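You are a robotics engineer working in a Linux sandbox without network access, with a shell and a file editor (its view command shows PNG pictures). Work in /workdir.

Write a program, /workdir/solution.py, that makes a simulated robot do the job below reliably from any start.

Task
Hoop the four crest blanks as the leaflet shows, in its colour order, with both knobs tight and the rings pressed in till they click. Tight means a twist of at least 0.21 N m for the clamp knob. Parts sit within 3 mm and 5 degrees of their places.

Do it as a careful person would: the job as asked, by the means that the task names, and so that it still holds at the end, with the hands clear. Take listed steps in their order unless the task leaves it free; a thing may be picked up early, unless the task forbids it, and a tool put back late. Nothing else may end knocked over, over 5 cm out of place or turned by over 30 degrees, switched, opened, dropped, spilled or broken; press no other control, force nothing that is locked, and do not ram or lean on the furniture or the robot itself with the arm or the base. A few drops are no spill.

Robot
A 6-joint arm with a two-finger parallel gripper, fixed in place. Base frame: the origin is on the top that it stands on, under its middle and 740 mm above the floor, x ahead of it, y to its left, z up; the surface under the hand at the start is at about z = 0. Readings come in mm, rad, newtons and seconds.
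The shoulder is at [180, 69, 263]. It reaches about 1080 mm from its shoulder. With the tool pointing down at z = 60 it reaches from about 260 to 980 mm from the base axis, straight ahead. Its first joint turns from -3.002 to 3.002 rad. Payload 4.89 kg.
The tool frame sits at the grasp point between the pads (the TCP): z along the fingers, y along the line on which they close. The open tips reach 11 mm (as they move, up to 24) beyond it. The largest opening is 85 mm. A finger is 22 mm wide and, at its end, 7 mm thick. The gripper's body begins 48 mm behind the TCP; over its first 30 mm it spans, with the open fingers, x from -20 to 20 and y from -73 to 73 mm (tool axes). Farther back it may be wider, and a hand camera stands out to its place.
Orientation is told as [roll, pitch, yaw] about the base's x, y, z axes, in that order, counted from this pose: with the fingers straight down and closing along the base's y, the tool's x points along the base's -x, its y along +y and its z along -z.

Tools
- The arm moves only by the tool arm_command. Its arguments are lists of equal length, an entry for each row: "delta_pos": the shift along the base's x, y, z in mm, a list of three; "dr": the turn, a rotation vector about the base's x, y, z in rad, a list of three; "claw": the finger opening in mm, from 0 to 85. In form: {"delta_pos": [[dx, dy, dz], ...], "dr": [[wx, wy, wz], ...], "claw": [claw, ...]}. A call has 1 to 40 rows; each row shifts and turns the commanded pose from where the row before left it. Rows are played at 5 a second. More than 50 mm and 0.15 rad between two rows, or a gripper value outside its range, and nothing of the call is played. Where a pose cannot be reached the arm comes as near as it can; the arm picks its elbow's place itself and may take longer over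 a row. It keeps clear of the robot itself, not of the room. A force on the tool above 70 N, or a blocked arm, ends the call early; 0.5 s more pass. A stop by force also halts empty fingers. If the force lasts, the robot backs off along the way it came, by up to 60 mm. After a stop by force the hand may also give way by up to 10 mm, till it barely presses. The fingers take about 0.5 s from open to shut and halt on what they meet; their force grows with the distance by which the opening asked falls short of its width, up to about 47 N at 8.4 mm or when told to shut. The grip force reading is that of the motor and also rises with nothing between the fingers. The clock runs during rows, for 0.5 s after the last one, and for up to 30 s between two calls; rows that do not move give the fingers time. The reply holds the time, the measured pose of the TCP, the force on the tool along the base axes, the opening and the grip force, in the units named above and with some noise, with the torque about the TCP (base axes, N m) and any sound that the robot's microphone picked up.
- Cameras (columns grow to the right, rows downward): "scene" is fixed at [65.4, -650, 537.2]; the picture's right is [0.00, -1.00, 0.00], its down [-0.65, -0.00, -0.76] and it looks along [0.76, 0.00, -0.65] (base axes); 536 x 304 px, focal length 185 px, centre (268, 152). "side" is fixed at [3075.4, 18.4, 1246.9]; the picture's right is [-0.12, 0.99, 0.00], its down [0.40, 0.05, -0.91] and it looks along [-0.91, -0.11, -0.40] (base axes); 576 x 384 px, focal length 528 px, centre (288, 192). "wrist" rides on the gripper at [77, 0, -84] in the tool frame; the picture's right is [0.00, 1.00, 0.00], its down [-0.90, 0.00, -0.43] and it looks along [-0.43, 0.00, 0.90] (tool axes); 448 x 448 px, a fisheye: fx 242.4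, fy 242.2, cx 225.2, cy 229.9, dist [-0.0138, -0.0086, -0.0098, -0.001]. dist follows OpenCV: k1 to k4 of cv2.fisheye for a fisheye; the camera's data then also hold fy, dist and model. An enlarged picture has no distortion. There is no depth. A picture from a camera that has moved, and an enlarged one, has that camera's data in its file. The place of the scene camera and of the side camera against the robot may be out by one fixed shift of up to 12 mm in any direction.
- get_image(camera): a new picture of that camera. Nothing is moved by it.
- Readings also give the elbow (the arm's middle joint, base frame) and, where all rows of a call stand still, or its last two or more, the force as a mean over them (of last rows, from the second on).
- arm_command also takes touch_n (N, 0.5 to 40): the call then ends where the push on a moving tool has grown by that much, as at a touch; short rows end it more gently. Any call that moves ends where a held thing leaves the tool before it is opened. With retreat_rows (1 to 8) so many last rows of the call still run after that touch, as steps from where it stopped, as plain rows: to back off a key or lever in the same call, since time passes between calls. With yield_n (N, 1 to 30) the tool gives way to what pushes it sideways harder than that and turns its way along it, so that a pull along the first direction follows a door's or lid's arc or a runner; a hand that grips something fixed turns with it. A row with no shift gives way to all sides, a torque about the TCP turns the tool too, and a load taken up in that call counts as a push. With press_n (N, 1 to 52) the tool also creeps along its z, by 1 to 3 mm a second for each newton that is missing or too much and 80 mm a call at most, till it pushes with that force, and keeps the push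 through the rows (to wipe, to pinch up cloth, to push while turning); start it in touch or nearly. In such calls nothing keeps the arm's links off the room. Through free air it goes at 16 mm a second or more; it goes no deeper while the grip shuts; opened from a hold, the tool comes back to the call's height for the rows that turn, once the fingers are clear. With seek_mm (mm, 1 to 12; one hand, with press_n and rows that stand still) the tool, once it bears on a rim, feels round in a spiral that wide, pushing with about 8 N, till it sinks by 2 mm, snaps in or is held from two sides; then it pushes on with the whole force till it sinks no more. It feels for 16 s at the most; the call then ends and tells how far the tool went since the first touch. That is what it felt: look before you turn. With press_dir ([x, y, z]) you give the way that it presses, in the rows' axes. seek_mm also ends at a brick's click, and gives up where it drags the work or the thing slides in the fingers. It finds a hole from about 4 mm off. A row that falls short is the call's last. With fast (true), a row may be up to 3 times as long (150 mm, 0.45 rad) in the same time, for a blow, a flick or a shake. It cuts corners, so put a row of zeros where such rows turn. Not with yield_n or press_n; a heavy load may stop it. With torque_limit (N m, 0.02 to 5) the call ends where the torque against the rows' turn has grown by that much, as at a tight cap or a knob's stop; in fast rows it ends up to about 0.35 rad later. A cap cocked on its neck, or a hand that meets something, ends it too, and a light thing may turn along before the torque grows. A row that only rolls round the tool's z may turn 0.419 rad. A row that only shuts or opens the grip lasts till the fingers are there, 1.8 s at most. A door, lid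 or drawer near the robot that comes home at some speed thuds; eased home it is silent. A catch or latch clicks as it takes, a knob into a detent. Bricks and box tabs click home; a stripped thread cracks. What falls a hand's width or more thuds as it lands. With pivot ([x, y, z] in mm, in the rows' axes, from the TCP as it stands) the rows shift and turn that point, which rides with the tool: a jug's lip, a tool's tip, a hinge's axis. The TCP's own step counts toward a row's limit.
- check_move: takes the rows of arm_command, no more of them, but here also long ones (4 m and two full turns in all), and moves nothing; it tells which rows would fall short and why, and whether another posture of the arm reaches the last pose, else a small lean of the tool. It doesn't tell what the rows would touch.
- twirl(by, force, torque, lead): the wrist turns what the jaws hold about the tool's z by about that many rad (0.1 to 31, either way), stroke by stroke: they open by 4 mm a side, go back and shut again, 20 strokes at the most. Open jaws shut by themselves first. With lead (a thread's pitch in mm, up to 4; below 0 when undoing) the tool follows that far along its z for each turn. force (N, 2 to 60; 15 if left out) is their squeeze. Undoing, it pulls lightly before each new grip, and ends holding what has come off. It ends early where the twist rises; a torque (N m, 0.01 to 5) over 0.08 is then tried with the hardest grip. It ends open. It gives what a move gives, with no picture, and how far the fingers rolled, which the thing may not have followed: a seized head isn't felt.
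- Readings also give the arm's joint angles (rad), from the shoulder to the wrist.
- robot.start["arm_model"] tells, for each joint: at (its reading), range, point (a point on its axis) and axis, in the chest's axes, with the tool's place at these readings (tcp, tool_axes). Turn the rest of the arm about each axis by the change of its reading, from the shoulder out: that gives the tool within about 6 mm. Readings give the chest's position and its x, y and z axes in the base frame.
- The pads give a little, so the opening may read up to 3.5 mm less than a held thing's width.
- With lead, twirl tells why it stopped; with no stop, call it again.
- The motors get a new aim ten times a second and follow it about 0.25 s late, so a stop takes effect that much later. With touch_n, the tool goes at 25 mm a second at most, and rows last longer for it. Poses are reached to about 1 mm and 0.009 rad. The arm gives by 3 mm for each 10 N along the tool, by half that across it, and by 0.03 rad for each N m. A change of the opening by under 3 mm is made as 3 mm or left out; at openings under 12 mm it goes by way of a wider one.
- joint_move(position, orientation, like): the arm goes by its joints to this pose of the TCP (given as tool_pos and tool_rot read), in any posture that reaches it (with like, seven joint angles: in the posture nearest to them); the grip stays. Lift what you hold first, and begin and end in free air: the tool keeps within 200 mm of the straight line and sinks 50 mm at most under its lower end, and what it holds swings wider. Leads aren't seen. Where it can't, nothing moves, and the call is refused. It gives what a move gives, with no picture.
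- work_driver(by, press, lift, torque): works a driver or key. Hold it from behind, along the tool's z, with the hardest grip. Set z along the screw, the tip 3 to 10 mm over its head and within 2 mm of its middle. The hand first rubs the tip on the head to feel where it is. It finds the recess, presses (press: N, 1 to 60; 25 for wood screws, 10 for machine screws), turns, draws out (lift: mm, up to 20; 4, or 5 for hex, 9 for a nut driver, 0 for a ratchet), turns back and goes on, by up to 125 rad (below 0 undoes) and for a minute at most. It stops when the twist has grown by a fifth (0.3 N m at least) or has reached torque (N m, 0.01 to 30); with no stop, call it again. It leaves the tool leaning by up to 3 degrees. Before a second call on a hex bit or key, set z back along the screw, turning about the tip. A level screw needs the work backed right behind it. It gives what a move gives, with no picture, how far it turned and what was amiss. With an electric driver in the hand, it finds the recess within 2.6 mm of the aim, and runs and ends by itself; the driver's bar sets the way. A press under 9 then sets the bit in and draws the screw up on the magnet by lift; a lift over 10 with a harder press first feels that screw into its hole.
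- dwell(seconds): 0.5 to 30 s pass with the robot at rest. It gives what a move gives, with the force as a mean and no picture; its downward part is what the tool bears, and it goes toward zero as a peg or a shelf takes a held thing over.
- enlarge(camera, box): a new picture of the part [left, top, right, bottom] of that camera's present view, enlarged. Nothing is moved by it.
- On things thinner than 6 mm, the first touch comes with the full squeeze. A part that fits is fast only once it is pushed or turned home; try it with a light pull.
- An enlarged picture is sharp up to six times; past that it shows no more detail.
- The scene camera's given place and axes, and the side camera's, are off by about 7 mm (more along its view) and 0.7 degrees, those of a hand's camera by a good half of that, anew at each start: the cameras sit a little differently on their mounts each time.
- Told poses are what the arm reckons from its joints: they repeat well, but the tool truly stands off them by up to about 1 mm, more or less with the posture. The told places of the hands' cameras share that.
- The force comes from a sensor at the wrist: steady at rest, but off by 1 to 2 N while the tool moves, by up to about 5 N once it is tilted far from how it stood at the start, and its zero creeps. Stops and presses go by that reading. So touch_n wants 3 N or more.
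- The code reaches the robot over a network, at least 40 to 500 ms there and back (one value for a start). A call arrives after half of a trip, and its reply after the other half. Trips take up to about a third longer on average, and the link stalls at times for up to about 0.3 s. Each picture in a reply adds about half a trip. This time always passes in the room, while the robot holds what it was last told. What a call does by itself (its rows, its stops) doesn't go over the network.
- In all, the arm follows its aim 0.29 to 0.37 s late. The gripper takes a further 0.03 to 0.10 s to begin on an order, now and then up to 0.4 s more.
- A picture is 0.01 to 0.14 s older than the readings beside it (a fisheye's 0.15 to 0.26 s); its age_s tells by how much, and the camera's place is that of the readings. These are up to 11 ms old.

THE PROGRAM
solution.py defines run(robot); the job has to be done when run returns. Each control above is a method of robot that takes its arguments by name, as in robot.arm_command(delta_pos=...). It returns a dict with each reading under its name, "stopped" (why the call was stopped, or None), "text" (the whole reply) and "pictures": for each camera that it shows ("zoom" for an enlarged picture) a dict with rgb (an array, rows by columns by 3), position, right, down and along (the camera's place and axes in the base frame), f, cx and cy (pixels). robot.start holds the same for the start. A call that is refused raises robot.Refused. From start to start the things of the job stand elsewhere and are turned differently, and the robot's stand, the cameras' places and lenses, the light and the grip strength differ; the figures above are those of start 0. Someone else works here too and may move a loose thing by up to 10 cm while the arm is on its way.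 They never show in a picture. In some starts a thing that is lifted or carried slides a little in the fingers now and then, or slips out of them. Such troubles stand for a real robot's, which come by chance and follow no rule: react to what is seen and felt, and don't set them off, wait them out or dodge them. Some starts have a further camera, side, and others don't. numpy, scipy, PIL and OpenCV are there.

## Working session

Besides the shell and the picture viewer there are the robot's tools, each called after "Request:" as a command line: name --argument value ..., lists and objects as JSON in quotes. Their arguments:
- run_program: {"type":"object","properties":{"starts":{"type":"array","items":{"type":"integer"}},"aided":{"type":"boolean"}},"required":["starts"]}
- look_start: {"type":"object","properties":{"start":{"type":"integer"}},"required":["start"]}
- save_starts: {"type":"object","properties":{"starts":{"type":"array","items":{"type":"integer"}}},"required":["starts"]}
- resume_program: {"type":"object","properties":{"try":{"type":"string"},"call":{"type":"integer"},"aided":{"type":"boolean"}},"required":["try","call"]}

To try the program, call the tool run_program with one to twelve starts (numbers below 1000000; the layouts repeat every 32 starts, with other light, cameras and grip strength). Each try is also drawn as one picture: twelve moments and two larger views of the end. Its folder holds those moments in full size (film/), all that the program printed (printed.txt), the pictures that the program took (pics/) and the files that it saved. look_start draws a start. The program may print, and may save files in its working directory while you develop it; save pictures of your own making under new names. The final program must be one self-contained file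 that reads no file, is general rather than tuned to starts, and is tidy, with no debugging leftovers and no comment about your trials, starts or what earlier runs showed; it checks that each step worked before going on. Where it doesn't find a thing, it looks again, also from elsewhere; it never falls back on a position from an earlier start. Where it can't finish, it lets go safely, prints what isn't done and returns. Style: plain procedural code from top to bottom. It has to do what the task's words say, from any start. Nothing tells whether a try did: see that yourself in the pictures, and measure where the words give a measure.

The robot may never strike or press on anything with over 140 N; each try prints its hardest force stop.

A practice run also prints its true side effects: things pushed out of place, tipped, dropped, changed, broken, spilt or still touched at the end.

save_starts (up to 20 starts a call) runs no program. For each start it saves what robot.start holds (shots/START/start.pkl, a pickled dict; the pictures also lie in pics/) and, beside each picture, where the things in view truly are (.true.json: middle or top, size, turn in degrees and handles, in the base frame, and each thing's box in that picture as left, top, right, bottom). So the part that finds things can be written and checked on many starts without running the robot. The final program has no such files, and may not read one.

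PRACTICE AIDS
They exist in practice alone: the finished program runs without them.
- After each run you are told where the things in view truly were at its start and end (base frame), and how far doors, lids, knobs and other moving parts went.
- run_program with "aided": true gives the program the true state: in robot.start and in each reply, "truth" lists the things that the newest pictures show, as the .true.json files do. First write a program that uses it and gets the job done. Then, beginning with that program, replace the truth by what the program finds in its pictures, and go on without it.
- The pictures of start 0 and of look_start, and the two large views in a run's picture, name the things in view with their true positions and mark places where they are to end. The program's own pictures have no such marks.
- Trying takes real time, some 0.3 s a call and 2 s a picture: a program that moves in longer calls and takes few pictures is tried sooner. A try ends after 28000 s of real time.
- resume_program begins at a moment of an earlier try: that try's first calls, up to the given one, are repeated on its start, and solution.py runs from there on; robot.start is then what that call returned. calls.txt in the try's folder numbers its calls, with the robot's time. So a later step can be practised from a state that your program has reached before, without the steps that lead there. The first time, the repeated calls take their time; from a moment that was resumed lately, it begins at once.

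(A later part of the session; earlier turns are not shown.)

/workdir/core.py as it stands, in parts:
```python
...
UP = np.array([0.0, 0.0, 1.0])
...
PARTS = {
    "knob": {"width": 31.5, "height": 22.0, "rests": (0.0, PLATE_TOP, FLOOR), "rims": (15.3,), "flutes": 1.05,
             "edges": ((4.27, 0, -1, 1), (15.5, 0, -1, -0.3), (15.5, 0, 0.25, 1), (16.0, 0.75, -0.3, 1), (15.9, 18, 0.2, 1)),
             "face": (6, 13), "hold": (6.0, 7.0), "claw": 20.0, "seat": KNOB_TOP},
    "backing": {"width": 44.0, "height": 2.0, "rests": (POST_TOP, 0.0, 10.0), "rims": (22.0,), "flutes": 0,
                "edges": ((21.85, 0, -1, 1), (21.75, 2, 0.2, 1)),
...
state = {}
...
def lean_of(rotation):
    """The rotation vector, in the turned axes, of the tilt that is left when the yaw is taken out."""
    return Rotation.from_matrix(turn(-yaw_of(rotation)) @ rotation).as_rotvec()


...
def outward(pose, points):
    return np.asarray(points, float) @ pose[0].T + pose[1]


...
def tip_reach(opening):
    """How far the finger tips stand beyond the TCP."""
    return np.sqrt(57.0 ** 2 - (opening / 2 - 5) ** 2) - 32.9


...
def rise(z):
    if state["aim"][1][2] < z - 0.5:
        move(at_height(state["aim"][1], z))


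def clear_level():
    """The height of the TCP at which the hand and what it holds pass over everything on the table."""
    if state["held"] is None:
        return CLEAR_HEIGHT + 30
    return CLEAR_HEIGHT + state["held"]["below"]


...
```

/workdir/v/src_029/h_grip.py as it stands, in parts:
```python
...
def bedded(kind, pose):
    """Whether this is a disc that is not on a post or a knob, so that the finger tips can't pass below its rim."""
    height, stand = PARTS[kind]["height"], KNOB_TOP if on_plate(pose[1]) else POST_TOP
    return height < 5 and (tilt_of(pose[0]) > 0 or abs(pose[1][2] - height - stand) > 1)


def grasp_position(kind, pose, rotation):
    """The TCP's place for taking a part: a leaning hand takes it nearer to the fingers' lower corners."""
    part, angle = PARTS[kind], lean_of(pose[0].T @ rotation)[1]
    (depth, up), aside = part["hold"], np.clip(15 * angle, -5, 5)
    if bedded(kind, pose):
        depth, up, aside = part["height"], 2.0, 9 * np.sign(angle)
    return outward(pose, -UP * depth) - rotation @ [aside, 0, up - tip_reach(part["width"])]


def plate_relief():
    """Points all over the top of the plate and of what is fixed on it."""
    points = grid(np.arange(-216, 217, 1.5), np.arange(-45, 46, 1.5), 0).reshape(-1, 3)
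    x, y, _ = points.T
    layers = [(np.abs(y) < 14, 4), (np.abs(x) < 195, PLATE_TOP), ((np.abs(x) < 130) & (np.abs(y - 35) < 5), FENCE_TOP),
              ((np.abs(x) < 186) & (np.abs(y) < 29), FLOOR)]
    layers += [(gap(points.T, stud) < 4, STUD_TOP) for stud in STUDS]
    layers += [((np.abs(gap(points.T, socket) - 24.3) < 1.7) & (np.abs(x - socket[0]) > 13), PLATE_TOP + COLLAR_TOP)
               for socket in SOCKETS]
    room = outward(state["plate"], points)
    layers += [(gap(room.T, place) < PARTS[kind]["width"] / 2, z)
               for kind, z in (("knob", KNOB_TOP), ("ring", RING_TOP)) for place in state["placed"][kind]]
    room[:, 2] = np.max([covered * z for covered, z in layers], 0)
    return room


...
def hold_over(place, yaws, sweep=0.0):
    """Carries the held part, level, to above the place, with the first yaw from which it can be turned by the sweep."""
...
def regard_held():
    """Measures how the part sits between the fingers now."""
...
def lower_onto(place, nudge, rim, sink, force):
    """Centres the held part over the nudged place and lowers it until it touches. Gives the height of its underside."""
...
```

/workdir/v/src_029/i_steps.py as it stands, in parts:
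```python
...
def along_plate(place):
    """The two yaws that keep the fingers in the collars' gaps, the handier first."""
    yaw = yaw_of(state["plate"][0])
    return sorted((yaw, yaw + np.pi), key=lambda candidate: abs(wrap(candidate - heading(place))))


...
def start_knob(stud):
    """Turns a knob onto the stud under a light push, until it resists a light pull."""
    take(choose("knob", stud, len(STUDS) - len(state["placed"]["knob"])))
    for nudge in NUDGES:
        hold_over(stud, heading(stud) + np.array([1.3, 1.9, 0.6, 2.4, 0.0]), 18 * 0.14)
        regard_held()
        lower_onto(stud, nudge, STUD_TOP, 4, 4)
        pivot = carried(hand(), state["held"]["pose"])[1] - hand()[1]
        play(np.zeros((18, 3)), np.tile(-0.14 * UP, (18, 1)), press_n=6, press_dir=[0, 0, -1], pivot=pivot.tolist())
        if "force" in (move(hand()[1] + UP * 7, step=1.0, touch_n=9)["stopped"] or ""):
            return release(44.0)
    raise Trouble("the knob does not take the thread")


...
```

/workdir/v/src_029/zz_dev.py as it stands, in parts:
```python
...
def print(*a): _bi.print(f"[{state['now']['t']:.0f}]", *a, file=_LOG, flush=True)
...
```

```bash
cd /workdir && cat src/b_geom.py src/c_move.py; cat rep.sh; cat t20.py; cat t31.py
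```

```text
# ---------------------------------------------------------------- geometry

def wrap(angle):
    return (angle + np.pi) % (2 * np.pi) - np.pi


def unit(vector):
    return vector / np.linalg.norm(vector, axis=-1, keepdims=True)


def turn(yaw):
    return Rotation.from_rotvec(UP * yaw).as_matrix()


def yaw_of(rotation):
    return np.arctan2(rotation[1, 0] - rotation[0, 1], rotation[0, 0] + rotation[1, 1])


def lean_of(rotation):
    """The rotation vector, in the turned axes, of the tilt that is left when the yaw is taken out."""
    return Rotation.from_matrix(turn(-yaw_of(rotation)) @ rotation).as_rotvec()


def leaning(yaw, angle):
    """A hand's rotation with the fingers pointing forward by this angle, and closing level."""
    return turn(yaw) @ Rotation.from_rotvec([0, -angle, 0]).as_matrix()


def tilt_of(rotation):
    return np.arccos(np.clip(rotation[2, 2], -1, 1))


def at_height(point, z):
    return np.array([point[0], point[1], z], float)


def gap(a, b):
    return np.hypot(a[0] - b[0], a[1] - b[1])


def outward(pose, points):
    return np.asarray(points, float) @ pose[0].T + pose[1]


def inward(pose, points):
    return (np.asarray(points, float) - pose[1]) @ pose[0]


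def relative(pose, other):
    """The other pose in this one's axes."""
    return pose[0].T @ other[0], inward(pose, other[1])


def carried(pose, other):
    """The pose in the room of one that is given in this one's axes."""
    return pose[0] @ other[0], outward(pose, other[1])


def grid(xs, ys, z):
    x, y = np.meshgrid(xs, ys)
    return np.stack([x, y, np.full(x.shape, float(z))], -1)


def tip_reach(opening):
    """How far the finger tips stand beyond the TCP."""
    return np.sqrt(57.0 ** 2 - (opening / 2 - 5) ** 2) - 32.9


# ---------------------------------------------------------------- moving

def call(control, **arguments):
    try:
        return getattr(state["robot"], control)(**arguments)
    except state["robot"].Refused as refusal:
        raise Trouble(refusal) from refusal


def read_arm(model):
    """Takes the place of the first joint and the arm's measures from the robot's own model."""
    points = np.array(model["point"], float)
    local = (points - points[0]) @ turn(model["at"][0])
    state["pivot"] = points[0]
    state["aside"] = local[6, 1]
    state["links"] = [np.linalg.norm((local[b] - local[a])[[0, 2]]) for a, b in ((2, 3), (3, 4))]
    state["shoulder"] = state["now"]["chest position"][2]


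def hand():
    return Rotation.from_euler("xyz", state["now"]["tool_rot"]).as_matrix(), np.array(state["now"]["tool_pos"], float)


def heading(point):
    """The first joint's angle that puts the hand over this point."""
    x, y = (point - state["pivot"])[:2]
    return np.arctan2(y, x) - np.arcsin(min(1.0, state["aside"] / np.hypot(x, y)))


def farthest(z):
    """How far from the first joint the hand gets at this height, pointing down."""
    above = z + WRIST_LENGTH - state["shoulder"]
    return np.hypot(np.sqrt((sum(state["links"]) - 8) ** 2 - above ** 2) + WRIST_LINK, state["aside"])


def nearest(z):
    """How near it may come at this height without the elbow going back toward the wall."""
    upper, fore = state["links"]
    under_elbow = min(fore, state["shoulder"] + upper - z - WRIST_LENGTH)
    return max(WRIST_NEAREST, np.hypot(np.sqrt(fore ** 2 - under_elbow ** 2) + WRIST_LINK - ELBOW_BACK, state["aside"]))


def between(point, least, most):
    """The point, moved toward or away from the first joint until its distance lies between these."""
    away = at_height(point - state["pivot"], 0)
    return at_height(state["pivot"] + unit(away) * np.clip(np.linalg.norm(away), least, most), point[2])


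def within_reach(point):
    return between(point, nearest(point[2]) + 10, farthest(point[2]) - 15)


def reachable(position, rotation):
    wrist = position + WRIST_LENGTH * rotation[:, 2]
    most = farthest(wrist[2] - WRIST_LENGTH) - WRIST_LINK * (1 - rotation[2, 2]) - 6
    return WRIST_NEAREST < gap(wrist, state["pivot"]) < most and abs(wrap(yaw_of(rotation) - heading(wrist))) < 2.65


def leaflet_room(points):
    """How far these points are from the leaflet; below zero under its slope."""
    x, y, z = np.moveaxis(inward(state["leaflet"], points), -1, 0)
    sin, cos = np.sin(LEAFLET_LEAN), np.cos(LEAFLET_LEAN)
    beyond = np.stack([np.abs(x) - 212, z * sin - y * cos, y * sin + z * cos - 306])
    return np.linalg.norm(np.maximum(beyond, 0), axis=0) + np.minimum(beyond.max(0), 0)


def arm_room(position, rotation):
    """How far the arm's links and the hand's corners stay from the leaflet with the hand at this pose."""
    wrist = position + WRIST_LENGTH * rotation[:, 2]
    aside = turn(heading(wrist))[:, 1]
    knuckle = wrist - WRIST_LINK * unit(np.cross(aside, rotation[:, 2]))
    shoulder = at_height(state["pivot"], state["shoulder"]) + state["aside"] * aside
    (upper, fore), span = state["links"], np.linalg.norm(knuckle - shoulder)
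    bend = np.arccos(min(1.0, (upper ** 2 + span ** 2 - fore ** 2) / (2 * upper * span)))
    elbow = shoulder + upper * Rotation.from_rotvec(-bend * aside).apply(unit(knuckle - shoulder))
    chain = np.c_[[shoulder + 24 * aside, shoulder, elbow, elbow - FOREARM_ASIDE * aside, knuckle - (FOREARM_ASIDE + 20) * aside,
                   knuckle, wrist, position + 100 * rotation[:, 2]], [55, 50, 52, 45, 40, 40, 40, 40]]
    balls = np.linspace(chain[:-1], chain[1:], 20)
    corners = outward((rotation, position), HAND_CORNERS)
    return min((leaflet_room(balls[..., :3]) - balls[..., 3]).min(), leaflet_room(corners).min())


def play(shifts, turns, **options):
    """Plays rows and keeps track of the commanded pose; after a stop that is the measured one."""
    for first in range(0, len(shifts), 40):
        shift, spin = np.array(shifts[first:first + 40], float), np.array(turns[first:first + 40], float)
        reply = call("arm_command", delta_pos=shift.tolist(), dr=spin.tolist(), claw=[float(state["claw"])] * len(shift),
                     **options)
        state["now"] = reply
        rotation, position = state["aim"]
        for step in spin:
            rotation = Rotation.from_rotvec(step).as_matrix() @ rotation
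        state["aim"] = rotation, position + shift.sum(0)
        if reply["stopped"] or "press_n" in options or "out of reach" in reply["text"]:
            state["aim"] = hand()
            break
    return reply


def rows_through(poses, step, turn_step):
    """The shifts and turns that lead round the base through these poses, the way that the last joint allows."""
    joints = state["now"]["joint angles"]
    facing, wound = joints[0], joints[0] - joints[6]
    yaw_from = wound + wrap(yaw_of(state["aim"][0]) - wound)
    shifts, turns = [], []
    for (start_rotation, start), (rotation, position) in zip([state["aim"]] + poses, poses):
        facing += wrap(heading(position + WRIST_LENGTH * rotation[:, 2]) - facing)
        yaw_to = facing + wrap(yaw_of(rotation) - facing)
        lean_from, lean_to = lean_of(start_rotation), lean_of(rotation)
        a, b = (complex(*(point - state["pivot"])[:2]) for point in (start, position))
        length = np.linalg.norm([abs(b) - abs(a), np.angle(b / a) * max(abs(a), abs(b)), position[2] - start[2]])
        angle = abs(yaw_to - yaw_from) + np.linalg.norm(lean_to - lean_from)
        parts = np.linspace(0, 1, int(max(1, np.ceil(length / step), np.ceil(angle / turn_step))) + 1)
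        places = (abs(a) + parts * (abs(b) - abs(a))) * np.exp(1j * (np.angle(a) + parts * np.angle(b / a)))
        rotations = (Rotation.from_rotvec(np.outer(yaw_from + parts * (yaw_to - yaw_from), UP))
                     * Rotation.from_rotvec(lean_from + np.outer(parts, lean_to - lean_from)))
        shifts.append(np.diff(np.stack([places.real, places.imag, parts * (position[2] - start[2])], 1), axis=0))
        turns.append((rotations[1:] * rotations[:-1].inv()).as_rotvec())
        yaw_from = yaw_to
    return np.vstack(shifts), np.vstack(turns)


def move(position, rotation=None, step=45.0, **options):
    """Moves to the pose. With no options, it lets the arm settle there and takes a stop for trouble."""
    rows = rows_through([(state["aim"][0] if rotation is None else rotation, position)], step, 0.14)
    reply = play(*(np.vstack([part, np.zeros((0 if options else 2, 3))]) for part in rows), **options)
    if not options:
        if reply["stopped"] and state["held"] is None and "left the tool" in reply["stopped"]:
            return move(position, rotation, step)
        if reply["stopped"]:
            raise Trouble(reply["stopped"])
        askew, off = relative(state["aim"], hand())
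        if np.abs(off).max() > 1.2 or Rotation.from_matrix(askew).magnitude() > 0.015:
            state["aim"] = hand()
    return reply


def go(position, rotation=None):
    """A move that has to arrive."""
    rotation = state["aim"][0] if rotation is None else rotation
    for _ in range(3):
        move(position, rotation)
        askew, off = relative((rotation, position), hand())
        if np.linalg.norm(off) < 2.2 and Rotation.from_matrix(askew).magnitude() < 0.02:
            return
    raise Trouble("the hand did not get to " + str(np.round(position)))


def settle(position, rotation):
    """Goes to the pose as closely as the arm's steps of a millimetre allow."""
    go(position, rotation)
    short = (position - hand()[1]) * [1, 1, 0]
    if np.abs(short).max() > 0.7:
        move(state["aim"][1] + np.round(0.8 * short))


def feel_down(z, step, force):
    """Lowers the hand to this height at most. Tells whether it touched something."""
    stopped = move(at_height(state["aim"][1], z), step=step, touch_n=force)["stopped"]
    if stopped and "force" not in stopped:
        raise Trouble(stopped)
    return bool(stopped)


def rise(z):
    if state["aim"][1][2] < z - 0.5:
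        move(at_height(state["aim"][1], z))


def clear_level():
    """The height of the TCP at which the hand and what it holds pass over everything on the table."""
    if state["held"] is None:
        return CLEAR_HEIGHT + 30
    return CLEAR_HEIGHT + state["held"]["below"]


def open_space(point):
    """The nearest place that is well clear of the leaflet and of both ends of the arm's reach."""
    if state["plate"] is not None:
        point = outward(state["plate"], np.minimum(inward(state["plate"], point), [np.inf, 60, np.inf]))
    return between(point, 390, 870)


def route(position, rotation):
    """The poses that lead over the things on the table to this one; the hand turns only in open space."""
    start_rotation, start = state["aim"]
    start = at_height(start, max(start[2], clear_level()))
    poses = [(start_rotation, start)]
    if gap(start, position) > 30 or Rotation.from_matrix(rotation @ start_rotation.T).magnitude() > 0.2:
        poses += [(start_rotation, open_space(start)), (rotation, open_space(position))]
    return poses + [(rotation, position)]


def travel(position, rotation):
    for way_rotation, way_point in route(position, rotation)[:-1]:
        if min(np.linalg.norm(way_point - point) for point in (state["aim"][1], position)) > 3:
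            move(way_point, way_rotation)
    go(position, rotation)


def can_reach(position, rotation):
    """Asks the arm whether it can travel to above this pose and go down to it, with a little to spare."""
    position = position + 4 * unit(position - open_space(position) + 1e-6 * UP)
    shifts, turns = rows_through(route(at_height(position, clear_level()), rotation) + [(rotation, position)], 150, 0.45)
    return "fall short" not in call("check_move", delta_pos=shifts.tolist(), dr=turns.tolist(),
                                    claw=[state["claw"]] * len(shifts))["text"]


def stand_at(point, rotation):
    """Goes to the nearest place in reach to look from; it leaves the table by way of open space."""
    point = within_reach(point)
    if state["aim"][1][2] < 150:
        rise(clear_level())
        way_point = open_space(state["aim"][1])
        if gap(way_point, state["aim"][1]) > 3:
            move(way_point)
    move(point, rotation)


def set_claw(opening):
    state["claw"] = opening
    return play(np.zeros((3, 3)), np.zeros((3, 3)))
#!/bin/sh
# short report of runs
for d in "$@"; do echo "== $d $(grep -h 'END\|ROOM' $d/log.txt | cut -c1-110 | tr '\n' ' ') lowered:$(grep -c lowered $d/log.txt) calls:$(tail -1 $d/calls.log | cut -d' ' -f1)"; grep "TROUBLE\|Stopped\|Not done\|Error\|found near" $d/log.txt | cut -c1-170 | head -${N:-12}; grep -h "hardest press\|leant on\|thud\|crack" $d/calls.log | head -1 | cut -c1-300; done
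import re,sys,glob,collections,numpy as np
# tries per insertion and the offsets that worked / failed
R=collections.defaultdict(list)
for d in sys.argv[1:]:
    step=None
    rows=collections.OrderedDict()
    for l in open(d+'/log.txt'):
        m=re.search(r'STEP (\w+ ?\d?)',l)
        if m: step=m.group(1)
        m=re.search(r'lowered: off \[(.*)\] underside ([\d.]+)',l)
        if m: rows.setdefault(step,[]).append((*map(float,m.group(1).split()),float(m.group(2))))
    print(d[5:],' '.join(f"{k[:2]}{k[-1]}:{len(v)}" for k,v in rows.items() if len(v)>1))
    for k,v in rows.items(): R[k.split()[0]].append(len(v))
for k,v in R.items(): print(k,np.bincount(v))
import re,sys,numpy as np
from core import NUDGES,turn
np.set_printoptions(suppress=True,precision=2,linewidth=200)
for d in sys.argv[2:]:
    calls=[]
    for l in open(d+'/calls.log'):
        m=re.match(r'(\d+) ([\d.]+) arm_c.*> \[(.*?)\] \[(.*?)\]',l)
        if m: calls.append((float(m.group(2)),np.array(eval(m.group(3))),np.array(eval(m.group(4)))))
    ts=np.array([c[0] for c in calls]); step=None; k=0; rows=[]
    def flush():
        if rows and sys.argv[1] in step and len(rows)>int(sys.argv[1]=='x'):
            print(d[5:],step,'lean %.2f'%rows[0][3],' '.join(f"({x:.1f},{y:.1f}){'*' if ok else ''}" for x,y,ok,_ in (rows if len(rows)<10 else rows[:3]+rows[-1:])), len(rows))
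    for l in open(d+'/log.txt'):
        m=re.search(r'STEP (\w+ ?\d?)',l)
        if m: flush(); step=m.group(1); rows=[]
        if ' take ' in l: k=0
        m=re.search(r'tilted: off \[(.*)\]',l)
        if m: pre=np.array([*map(float,m.group(1).split()),0])
        m=re.match(r'\[(\d+)\].*lowered: off \[(.*)\] underside ([\d.]+)',l)
        if m and 'knob' not in step:
            c=calls[np.argmin(abs(ts-float(m.group(1))))]
            off=np.array([*map(float,m.group(2).split()),0])@turn(c[2][2])+NUDGES[k%13]; k+=1
            rows.append((off[0],off[1],float(m.group(3))<25.3,-c[2][1]))
    flush()
```

```bash
cd /workdir && python3 - <<'E'
s=open('src/h_grip.py').read()
old=s[s.index('def grasp_position'):s.index('def plate_relief')]
new='''def grasp_position(kind, pose, rotation):
    """The TCP's place for taking a part; a bedded disc is taken with the lower corners of leaning fingers."""
    part = PARTS[kind]
    (depth, up), aside = part["hold"], 0.0
    if bedded(kind, pose):
        depth, up, aside = part["height"], 2.0, 9 * np.sign(lean_of(pose[0].T @ rotation)[1])
    return outward(pose, -UP * depth) - rotation @ [aside, 0, up - tip_reach(part["width"])]


'''
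s=s.replace(old,new)
open('src/h_grip.py','w').write(s)
E
python3 t31.py backing runs/030_start6[4-9] runs/030_start70 | awk '$NF>2'; python3 t31.py blank runs/030_start6[4-9] runs/030_start70 | awk '$NF>2'; python3 t31.py ring runs/030_start6[4-9] runs/030_start70 | awk '$NF>2'; grep -h "STEP backing" runs/030_start67/log.txt; ./mk.sh runs/030_start67/point_205.pkl
```

```text
030_start64 backing 1 lean -0.18 (-0.3,0.2) (0.8,-0.1) (-0.7,-0.7) (0.6,-0.2)* 18
030_start67 backing 4 lean -0.26 (-0.1,-0.9) (1.4,-0.0) (0.0,-0.6) (0.6,-0.3)* 31
030_start68 backing 3 lean 0.18 (0.7,0.4) (0.9,0.2) (-0.3,0.2) (0.4,0.5) (0.6,-0.9) (-0.1,0.9) (-1.0,-0.1) (1.3,-0.4) (-1.1,0.4)* 9
030_start68 backing 4 lean 0.34 (0.1,0.0) (0.7,0.3) (-0.3,-0.2) (0.5,0.8) (0.4,-0.4) (-0.1,1.3) (-0.3,-0.2)* 7
030_start69 backing 4 lean -0.23 (0.6,0.6) (1.0,0.4) (-0.8,-0.2) (0.8,-0.2)* 23
030_start70 backing 1 lean -0.02 (-0.1,-0.3) (0.5,-0.3) (-0.4,0.0)* 3
030_start70 backing 3 lean -0.01 (0.3,-0.2) (0.8,0.3) (-0.8,0.2)* 3
030_start70 backing 4 lean -0.01 (-0.5,-0.1) (0.7,-0.0) (-0.5,0.2)* 3
[509] STEP backing 1 136
[548] STEP backing 2 157
[587] STEP backing 3 178
[633] STEP backing 4 205
```

Request:
resume_program --try "030_start67" --call 205 --aided true

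```text
start 67: the program ran to its end; ended at 996 s after 210 calls; force stops 0; side effects: none; picture: runs/033_start67/film.png
truly, at the start (base frame, mm): crest frame middle [556.0, -147.0, 19.0], turned 164.0 degrees; backing disc middle [236.0, -383.0, 20.0], turned 0.0 degrees; crest blank middle [904.0, -233.0, 21.0], turned -18.0 degrees; backing disc middle [236.0, -308.0, 20.0], turned 0.0 degrees; crest blank middle [857.0, -376.0, 21.0], turned -18.0 degrees; backing disc middle [236.0, -233.0, 20.0], turned 0.0 degrees; crest blank middle [928.0, -162.0, 21.0], turned -18.0 degrees; backing disc middle [237.0, -158.0, 20.0], turned 0.0 degrees; crest blank middle [881.0, -304.0, 21.0], turned -18.0 degrees; clamp knob middle [311.0, -189.0, 11.0], turned 24.0 degrees; clamp knob middle [471.0, -354.0, 11.0], turned -12.0 degrees; hoop ring middle [681.0, -442.0, 7.0], turned 154.0 degrees; hoop ring middle [333.0, -345.0, 7.0], turned -47.0 degrees; hoop ring middle [580.0, -436.0, 7.0], turned 3.0 degrees; hoop ring middle [772.0, -421.0, 7.0], turned 11.0 degrees; hooping leaflet middle [665.0, 98.0, 133.0], turned 0.0 degrees
truly, at the end (base frame, mm): crest frame middle [549.0, -275.0, 20.0], turned 0.0 degrees; backing disc middle [584.0, -275.0, 18.0], turned 83.0 degrees; crest blank middle [447.0, -276.0, 21.0], turned 6.0 degrees; crest blank middle [516.0, -275.0, 21.0], turned 15.0 degrees; crest blank middle [583.0, -275.0, 21.0], turned 1.0 degrees; backing disc middle [651.0, -275.0, 18.0], turned 79.0 degrees; crest blank middle [652.0, -275.0, 21.0], turned 10.0 degrees; clamp knob middle [382.0, -263.0, 28.0], turned 48.0 degrees; clamp knob middle [718.0, -263.0, 28.0], turned 29.0 degrees; hoop ring middle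 [583.0, -275.0, 30.0], turned -161.0 degrees; hoop ring middle [447.0, -275.0, 30.0], turned 40.0 degrees; hoop ring middle [515.0, -275.0, 30.0], turned 54.0 degrees; hoop ring middle [651.0, -275.0, 30.0], turned 51.0 degrees; frame rest middle [534.0, -113.0, 6.0], turned -16.0 degrees; blank board middle [893.0, -269.0, 10.0], turned -18.0 degrees; hooping leaflet middle [665.0, 98.0, 133.0], turned 0.0 degrees
```

```bash
cd /workdir && sed -n 1,25p runs/033_start67/log.txt | cut -c1-200; python3 t20.py runs/033_start67; python3 t31.py backing runs/030_start6[4-9] runs/030_start70 runs/021* runs/020* | awk '{print}' | head -90
```

```text
[0] STEP finding the plate and reading the leaflet 0
[633] RESUMED backing 4
[639]   measure backing score 0.86 share 1.00 contrast 0.83 [ 236.09 -157.77   21.98] [-0.01  0.   -0.  ]
[639]   take backing [ 236.17 -158.08   21.  ] bedded False swing -0.0 lean [0.   0.25 0.  ]
[644]   grip: touched False top up the fingers [-0.58  0.65  2.63]
[653]   measure backing score 0.69 share 0.93 contrast 0.79 [ 650.81 -273.78   53.47] [-0.03  0.01 -0.  ]
[653]   in hand: moved [-0.51 -0.28  0.78] axis [-0.03  0.01 -0.01] TRUTH backing disc [-0.22 -0.5   0.37] tilt 1
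[656]   settled: off [-0.08  0.04]
[657]   tilted: off [-0.08  0.04]
[660]   lowered: off [ 0.02 -0.26] underside 23.02
[670]   height 19.07900211696917
[672] STEP blank 1 226
[676]   measure blank score 0.68 share 0.85 contrast 0.66 [ 904.25 -232.6    21.47] [0.01 0.02 0.  ]
[676]   take blank [ 903.98 -232.48   22.  ] bedded False swing -0.0 lean [0. 0. 0.]
[682]   grip: touched False top up the fingers [ 0.39 -0.28  3.88]
[691]   measure blank score 0.65 share 0.79 contrast 0.70 [ 447.55 -273.56   50.72] [0.02 0.   0.  ]
[691]   in hand: moved [ 0.68  0.68 -0.08] axis [ 0.01 -0.01 -0.  ] TRUTH crest blank [ 1.13  0.24 -0.31] tilt 0
[693]   settled: off [-0.66  0.18]
[695]   tilted: off [-0.29 -0.02]
[698]   lowered: off [ 0.18 -0.12] underside 21.19
[709]   height 22.07900211696917
[711] STEP blank 2 248
[716]   measure blank score 0.70 share 0.79 contrast 0.67 [ 856.85 -374.92   21.3 ] [0.01 0.01 0.  ]
[716]   take blank [ 856.52 -374.7    22.  ] bedded False swing -0.0 lean [0. 0. 0.]
[721]   grip: touched False top up the fingers [-0.16  0.33  3.58]
033_start67 
finding [0 1]
blank [0 4]
ring [0 4]
030_start64 backing 1 lean -0.18 (-0.3,0.2) (0.8,-0.1) (-0.7,-0.7) (0.6,-0.2)* 18
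030_start64 backing 2 lean 0.02 (0.4,-0.3)* 1
030_start64 backing 3 lean 0.03 (0.1,-0.2)* 1
030_start64 backing 4 lean -0.01 (0.0,-0.2)* 1
030_start65 backing 1 lean 0.03 (-0.0,-0.2)* 1
030_start65 backing 2 lean 0.05 (-0.1,-0.2)* 1
030_start65 backing 3 lean -0.07 (0.2,-0.0)* 1
030_start65 backing 4 lean 0.03 (0.1,-0.5)* 1
030_start66 backing 1 lean -0.05 (0.2,-0.3)* 1
030_start66 backing 2 lean -0.00 (-0.3,-0.0) (0.7,-0.0)* 2
030_start66 backing 3 lean -0.00 (0.2,-0.9)* 1
030_start66 backing 4 lean -0.33 (0.0,-0.2) (0.7,-0.1)* 2
030_start67 backing 1 lean -0.01 (0.2,-0.4)* 1
030_start67 backing 2 lean 0.02 (-0.2,-0.1)* 1
030_start67 backing 3 lean 0.03 (0.5,-0.3) (0.2,0.1)* 2
030_start67 backing 4 lean -0.26 (-0.1,-0.9) (1.4,-0.0) (0.0,-0.6) (0.6,-0.3)* 31
030_start68 backing 1 lean 0.03 (-0.2,0.0)* 1
030_start68 backing 2 lean 0.01 (0.2,0.1)* 1
030_start68 backing 3 lean 0.18 (0.7,0.4) (0.9,0.2) (-0.3,0.2) (0.4,0.5) (0.6,-0.9) (-0.1,0.9) (-1.0,-0.1) (1.3,-0.4) (-1.1,0.4)* 9
030_start68 backing 4 lean 0.34 (0.1,0.0) (0.7,0.3) (-0.3,-0.2) (0.5,0.8) (0.4,-0.4) (-0.1,1.3) (-0.3,-0.2)* 7
030_start69 backing 1 lean -0.02 (0.6,0.2)* 1
030_start69 backing 2 lean -0.02 (0.1,-0.1)* 1
030_start69 backing 3 lean 0.07 (0.6,0.5)* 1
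030_start69 backing 4 lean -0.23 (0.6,0.6) (1.0,0.4) (-0.8,-0.2) (0.8,-0.2)* 23
030_start70 backing 1 lean -0.02 (-0.1,-0.3) (0.5,-0.3) (-0.4,0.0)* 3
030_start70 backing 2 lean 0.02 (-0.2,-0.4)* 1
030_start70 backing 3 lean -0.01 (0.3,-0.2) (0.8,0.3) (-0.8,0.2)* 3
030_start70 backing 4 lean -0.01 (-0.5,-0.1) (0.7,-0.0) (-0.5,0.2)* 3
021_start10 backing 1 lean -0.01 (-0.2,-0.3) (1.1,-0.3)* 2
021_start10 backing 2 lean -0.00 (0.3,-0.1)* 1
021_start10 backing 3 lean -0.09 (0.1,-1.0)* 1
021_start10 backing 4 lean -0.21 (0.2,-0.3) (1.2,-0.0) (-0.2,-0.2) (0.8,0.3)* 11
021_start12 backing 1 lean -0.01 (0.1,-0.1)* 1
021_start12 backing 2 lean 0.01 (0.4,0.2)* 1
021_start12 backing 3 lean 0.02 (0.2,0.1)* 1
021_start12 backing 4 lean 0.01 (0.1,0.1)* 1
021_start13 backing 1 lean 0.01 (-0.1,0.1)* 1
021_start13 backing 2 lean 0.02 (0.5,0.5)* 1
021_start13 backing 3 lean 0.01 (0.7,-0.3) (0.7,0.3)* 2
021_start13 backing 4 lean 0.00 (-0.0,-0.1)* 1
021_start14 backing 1 lean -0.01 (0.2,-0.3)* 1
021_start14 backing 2 lean 0.01 (-0.0,-0.5)* 1
021_start14 backing 3 lean -0.00 (-0.3,-0.5)* 1
021_start14 backing 4 lean -0.18 (0.3,-0.1)* 1
021_start15 backing 1 lean -0.14 (-0.2,0.0)* 1
021_start15 backing 2 lean -0.11 (0.2,0.1)* 1
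021_start15 backing 3 lean -0.02 (0.3,-0.5) (0.7,-0.1) (-1.5,-0.0)* 3
021_start15 backing 4 lean 0.02 (-0.1,-0.5)* 1
021_start8 backing 1 lean -0.02 (0.0,-0.3)* 1
021_start8 backing 2 lean -0.14 (-0.3,0.2)* 1
021_start8 backing 3 lean 0.01 (0.1,-0.2)* 1
021_start8 backing 4 lean -0.01 (-0.1,-0.3)* 1
020_start32 backing 1 lean -0.18 (0.3,0.5) (0.2,-0.5) (-0.7,-0.5) (-0.1,-0.2) (1.1,-0.9) (-0.1,0.5)* 6
020_start32 backing 2 lean -0.02 (0.4,0.0)* 1
020_start32 backing 3 lean 0.02 (0.0,-0.0)* 1
020_start32 backing 4 lean -0.01 (-0.4,-0.0)* 1
020_start33 backing 1 lean 0.02 (0.4,0.2)* 1
020_start33 backing 2 lean 0.06 (-0.1,-0.0)* 1
020_start33 backing 3 lean 0.02 (0.3,0.6)* 1
020_start33 backing 4 lean 0.02 (-0.0,0.4)* 1
020_start37 backing 1 lean -0.01 (-0.1,0.2)* 1
020_start37 backing 2 lean -0.01 (0.1,-0.1)* 1
020_start37 backing 3 lean 0.04 (0.1,0.6) (0.9,-0.0)* 2
020_start37 backing 4 lean 0.01 (0.1,-0.1)* 1
020_start38 backing 1 lean -0.01 (-0.3,0.6)* 1
020_start38 backing 2 lean 0.02 (0.0,0.0)* 1
020_start38 backing 3 lean 0.01 (-0.2,-0.0)* 1
020_start38 backing 4 lean 0.03 (0.1,0.1)* 1
020_start39 backing 1 lean -0.14 (0.5,0.4)* 1
020_start39 backing 2 lean 0.01 (0.2,0.6)* 1
020_start39 backing 3 lean -0.01 (0.0,-0.2)* 1
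020_start39 backing 4 lean -0.00 (0.2,-0.1)* 1
020_start41 backing 1 lean -0.02 (0.4,0.8)* 1
020_start41 backing 2 lean -0.02 (-0.0,0.5)* 1
020_start41 backing 3 lean 0.02 (0.0,0.1)* 1
020_start41 backing 4 lean 0.01 (-0.1,0.2)* 1
```

```bash
cd /workdir && python3 - <<'E'
import re,glob,numpy as np
for f in sorted(glob.glob('runs/02[01]_*/log.txt')+glob.glob('runs/030_*/log.txt')):
    step=None
    for l in open(f):
        m=re.search(r'STEP (.*)',l)
        if m: step=m.group(1)
        m=re.search(r'in hand: moved \[(.*?)\] axis \[(.*?)\]',l)
        if m:
            a=np.array(m.group(1).split(),float); b=np.array(m.group(2).split(),float)
            if np.abs(a).max()>1.9 or np.abs(b).max()>0.05: print(f[5:16],step,l.strip()[:170])
E
```

```text
020_start32 blank 1 247 [737]   in hand: moved [-3.78  0.21  4.19] axis [ 0.07  0.03 -0.  ] TRUTH crest blank [ 0.21 -0.64  0.2 ] tilt 0
020_start33 knob 2 83 [355]   in hand: moved [-0.19  0.01 -0.48] axis [-0.09 -0.01 -0.  ] TRUTH clamp knob [0.36 1.06 0.18] tilt 5
020_start39 ring 1 295 [771]   in hand: moved [-0.1  -0.87  2.09] axis [-0.01  0.   -0.  ] TRUTH hoop ring [0.44 0.03 2.7 ] tilt 0
020_start41 knob 2 82 [295]   in hand: moved [ 1.4   0.   -2.13] axis [-0.02  0.01 -0.  ] TRUTH clamp knob [-0.56 -0.24  0.1 ] tilt 0
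021_start10 knob 2 122 [392]   in hand: moved [ 2.36 -0.53 -1.48] axis [-0.02 -0.01 -0.  ] TRUTH clamp knob [ 0.18 -0.8   0.3 ] tilt 0
021_start12 knob 1 60 [152]   in hand: moved [ 1.19  0.04 -2.88] axis [-0.02  0.02 -0.  ] TRUTH clamp knob [ 0.08 -0.05 -1.68] tilt 0
021_start12 blank 1 224 [664]   in hand: moved [0.36 2.08 0.37] axis [ 0.   -0.06 -0.  ] TRUTH crest blank [-0.45  1.11  1.6 ] tilt 4
021_start14 knob 1 49 [125]   in hand: moved [ 1.62  0.57 -1.97] axis [-0.02 -0.01 -0.  ] TRUTH clamp knob [-1.14  1.32 -0.39] tilt 0
021_start8/ knob 1 57 [121]   in hand: moved [ 2.56  0.74 -1.4 ] axis [-0.02  0.   -0.  ] TRUTH clamp knob [0.3  0.48 0.1 ] tilt 0
021_start8/ knob 2 90 [310]   in hand: moved [ 1.51 -0.29 -1.98] axis [-0.01  0.01  0.  ] TRUTH clamp knob [-0.77 -0.14 -0.29] tilt 0
030_start46 ring 3 388 [957]   in hand: moved [ 0.21 -1.56  2.71] axis [ 0.  0. -0.] TRUTH hoop ring [-0.08 -0.93  3.3 ] tilt 0
030_start64 backing 1 134 [731]   in hand: moved [-0.23 -0.06  0.18] axis [-0.07 -0.02 -0.02] TRUTH backing disc [-1.24 -0.27  0.36] tilt 3
030_start67 backing 4 205 [744]   in hand: moved [-0.07 -0.05 -0.23] axis [-0.09  0.01 -0.03] TRUTH backing disc [ 0.3   0.03 -0.26] tilt 4
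030_start67 backing 4 205 [1049]   in hand: moved [-0.01  0.06  0.36] axis [-0.09 -0.01 -0.03] TRUTH backing disc [ 0.64  0.06 -0.01] tilt 4
030_start67 backing 4 205 [1066]   in hand: moved [ 0.2   0.24 -0.42] axis [-0.06  0.   -0.02] TRUTH backing disc [ 0.92 -0.29 -0.67] tilt 1
```

```bash
cd /workdir && awk '/STEP blank 1/,/STEP blank 2/' runs/020_start32/log.txt | cut -c1-190 | head -50; ls runs/020_start32 | head -40
```

```text
[718] STEP blank 1 247
[724]   measure blank score 0.68 share 0.75 [ 816.82 -149.28   21.44] [ 0.02  0.03 -0.  ]
[724]   take blank [ 816.35 -149.05   22.  ] swing -0.0 lean [0. 0. 0.]
[737]   measure blank score 0.62 share 0.62 [ 445.   -224.18   54.49] [0.   0.07 0.  ]
[737]   in hand: moved [-3.78  0.21  4.19] axis [ 0.07  0.03 -0.  ] TRUTH crest blank [ 0.21 -0.64  0.2 ] tilt 0
[744]   settled: off [-0.15 -0.84]
[745]   tilted: off [0.82 0.08]
[747]   lowered: off [0.86 0.88] underside 33.23
[750]   measure blank score 0.56 share 0.58 [ 447.9  -224.69   55.37] [-0.04  0.01  0.  ]
[750]   in hand: moved [-0.26  0.19  0.95] axis [-0.    0.01 -0.  ] TRUTH crest blank [ 4.47 -0.12 -4.28] tilt 4
[756] TROUBLE lay_disc ('blank', 0) the hand did not get to [ 452. -225.   45.]
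[792] stock knob [ 379. -214.   34.]0.69 [ 718. -214.   34.]0.60
[792] stock backing [ 652. -225.   21.]0.81 [ 449. -225.   21.]0.81 [ 584. -225.   21.]0.80 [ 517. -225.   21.]0.78 [ 683. -306.    2.]0.31
[792] stock blank [ 807. -224.   22.]0.79 [ 797. -298.   22.]0.79 [ 816. -149.   22.]0.73 [826. -74.  22.]0.70 [ 191. -387.   22.]0.48 [ 208. -314.   22.]0.47 [ 239. -165.   13.]0.41 [ 211. 
[792] stock ring [ 402. -326.   15.]0.87 [ 684. -305.   15.]0.84 [ 563. -328.   15.]0.83 [ 816. -398.   15.]0.83 [ 444. -224.   15.]0.36 [ 799. -299.   15.]0.34
[792] stock frame [ 549.34 -225.12   12.  ]
[811]   measure blank score 0.66 share 0.78 [ 816.29 -149.41   21.49] [ 0.    0.03 -0.  ]
[811]   take blank [ 815.87 -149.45   22.  ] swing 0.45 lean [0. 0. 0.]
[825]   measure blank score 0.65 share 0.66 [ 448.65 -225.07   50.02] [-0.01 -0.04 -0.  ]
[825]   in hand: moved [ 0.58 -0.31 -0.47] axis [-0.04  0.02 -0.  ] TRUTH crest blank [ 0.94 -0.24  0.01] tilt 1
[828]   settled: off [ 0.42 -0.3 ]
[830]   tilted: off [ 0.15 -0.27]
[833]   lowered: off [ 0.25 -0.13] underside 21.27
[843]   height 21.97900211696917
[844] STEP blank 2 313
calls.log
calls.txt
dump.pkl
film
film.png
log.txt
pics
point_0.pkl
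point_124.pkl
point_132.pkl
point_185.pkl
point_207.pkl
point_228.pkl
point_247.pkl
point_29.pkl
point_313.pkl
point_332.pkl
point_354.pkl
point_374.pkl
point_390.pkl
point_399.pkl
point_414.pkl
point_423.pkl
point_438.pkl
point_448.pkl
point_464.pkl
point_54.pkl
point_89.pkl
printed.txt
solution.py
```

```bash
cd /workdir && python3 - <<'E'
s=open('src/h_grip.py').read()
s=s.replace('''    rise(clear_level())
    if bedded(kind, pose):
        regrip(kind)


def regrip(kind):
    """Lays a disc that is held by the fingers' corners on a knob, and takes it there in the usual way."""
''','''    rise(clear_level())


def regrip(kind):
    """Lays a disc that sits off the fingers' middle on a knob, and takes it there anew."""
''')
open('src/h_grip.py','w').write(s)
s=open('src/i_steps.py').read()
s=s.replace('''            regard_held()
            if lower_onto(place, nudge, rim,''','''            regard_held()
            if kind != "ring" and abs(state["held"]["pose"][1][0]) > 2.5:
                regrip(kind)
                hold_over(place, along_plate(place))
                regard_held()
            if lower_onto(place, nudge, rim,''')
open('src/i_steps.py','w').write(s)
E
./mk.sh; grep -n "^5[6-9] \|^13[3-5] \|^14[2-4] \|^15[4-6] " runs/030_start66/calls.log | cut -c1-230; grep "STEP\|take \|ROOM" runs/030_start66/log.txt | head -24
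```

```text
56:56 enlarge {'camera': 'wrist', 'box': [97, 143, 238, 284]} 
57:57 check_move {} every row is in reach
58:58 107.5 arm_c  [-36.6, -260.0, -50.0] 41.5 > [510.3, -172.3, 76.0] [0.002, -0.105, 0.108] F [-0.22, -0.2, -0.13] Tz -0.01 w 41.2 0.1 
59:59 enlarge {'camera': 'wrist', 'box': [149, 161, 304, 316]} 
133:133 check_move {} every row is in reach
134:134 500.6 arm_c  [-202.1, -315.7, 0.0] 54.0 > [418.3, -155.4, 74.6] [0.0, 0.051, -0.904] F [-0.56, -0.42, 0.18] Tz -0.02 w 54.0 0.0 
135:135 502.4 arm_c  [-99.1, 43.0, 0.0] 54.0 > [319.4, -112.1, 75.1] [0.0, 0.051, -0.902] F [-0.39, -0.51, 0.23] Tz 0.0 w 54.0 0.0 
142:142 512.2 arm_c  [98.4, -42.5, 0.0] 40.0 > [418.7, -155.2, 66.8] [0.0, 0.051, -0.904] F [0.36, -0.18, -0.08] Tz 0.0 w 43.5 17.0 
143:143 516.0 arm_c  [58.7, 172.7, 0.0] 40.0 > [477.5, 17.8, 66.6] [0.0, 0.047, 0.791] F [-0.12, -0.83, -0.05] Tz -0.02 w 43.5 17.3 
144:144 enlarge {'camera': 'wrist', 'box': [145, 198, 306, 358]} 
154:154 check_move {} every row is in reach
155:155 537.6 arm_c  [-69.1, -194.8, 0.0] 54.0 > [406.8, -177.9, 75.1] [0.005, -0.003, -0.862] F [-0.5, -0.42, -0.35] Tz 0.0 w 54.3 0.1 
156:156 539.0 arm_c  [-31.8, 16.3, 0.0] 54.0 > [375.8, -161.7, 75.1] [0.005, -0.003, -0.862] F [-0.76, -0.07, 0.19] Tz 0.02 w 54.3 0.1 
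[0] STEP finding the plate and reading the leaflet 0
[54] STEP frame 30
[102] STEP knob 1 56
[108]   take knob [ 512.17 -172.14   22.  ] bedded False swing 0.75 lean [ 0.  -0.1  0. ]
[297] STEP knob 2 91
[303]   take knob [779.34 219.65  22.  ] bedded False swing -0.0 lean [0. 0. 0.]
[488] STEP finding the sockets 124
[496] STEP backing 1 132
[502]   take backing [ 319.48 -112.02   21.  ] bedded False swing -0.0 lean [-0.    0.05  0.  ]
[534] STEP backing 2 153
[539]   take backing [ 375.83 -161.33   21.  ] bedded False swing -0.0 lean [0. 0. 0.]
[583] STEP backing 3 181
[587]   take backing [ 431.95 -210.82   21.  ] bedded False swing -0.0 lean [0. 0. 0.]
[618] STEP backing 4 201
[624]   take backing [263.42 -62.46  21.  ] bedded False swing 0.3 lean [-0.    0.35  0.  ]
[664] STEP blank 1 229
[668]   take blank [747.87 380.85  22.  ] bedded False swing -0.0 lean [0. 0. 0.]
[705] STEP blank 2 251
[709]   take blank [855.06 276.4   22.  ] bedded False swing -0.0 lean [0. 0. 0.]
[751] STEP blank 3 276
[756]   take blank [693.51 432.6   22.  ] bedded False swing 0.0 lean [0. 0. 0.]
[786] STEP blank 4 297
[789]   take blank [801.13 328.84  22.  ] bedded False swing -0.0 lean [ 0.  0. -0.]
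[817] STEP ring 1 316
```

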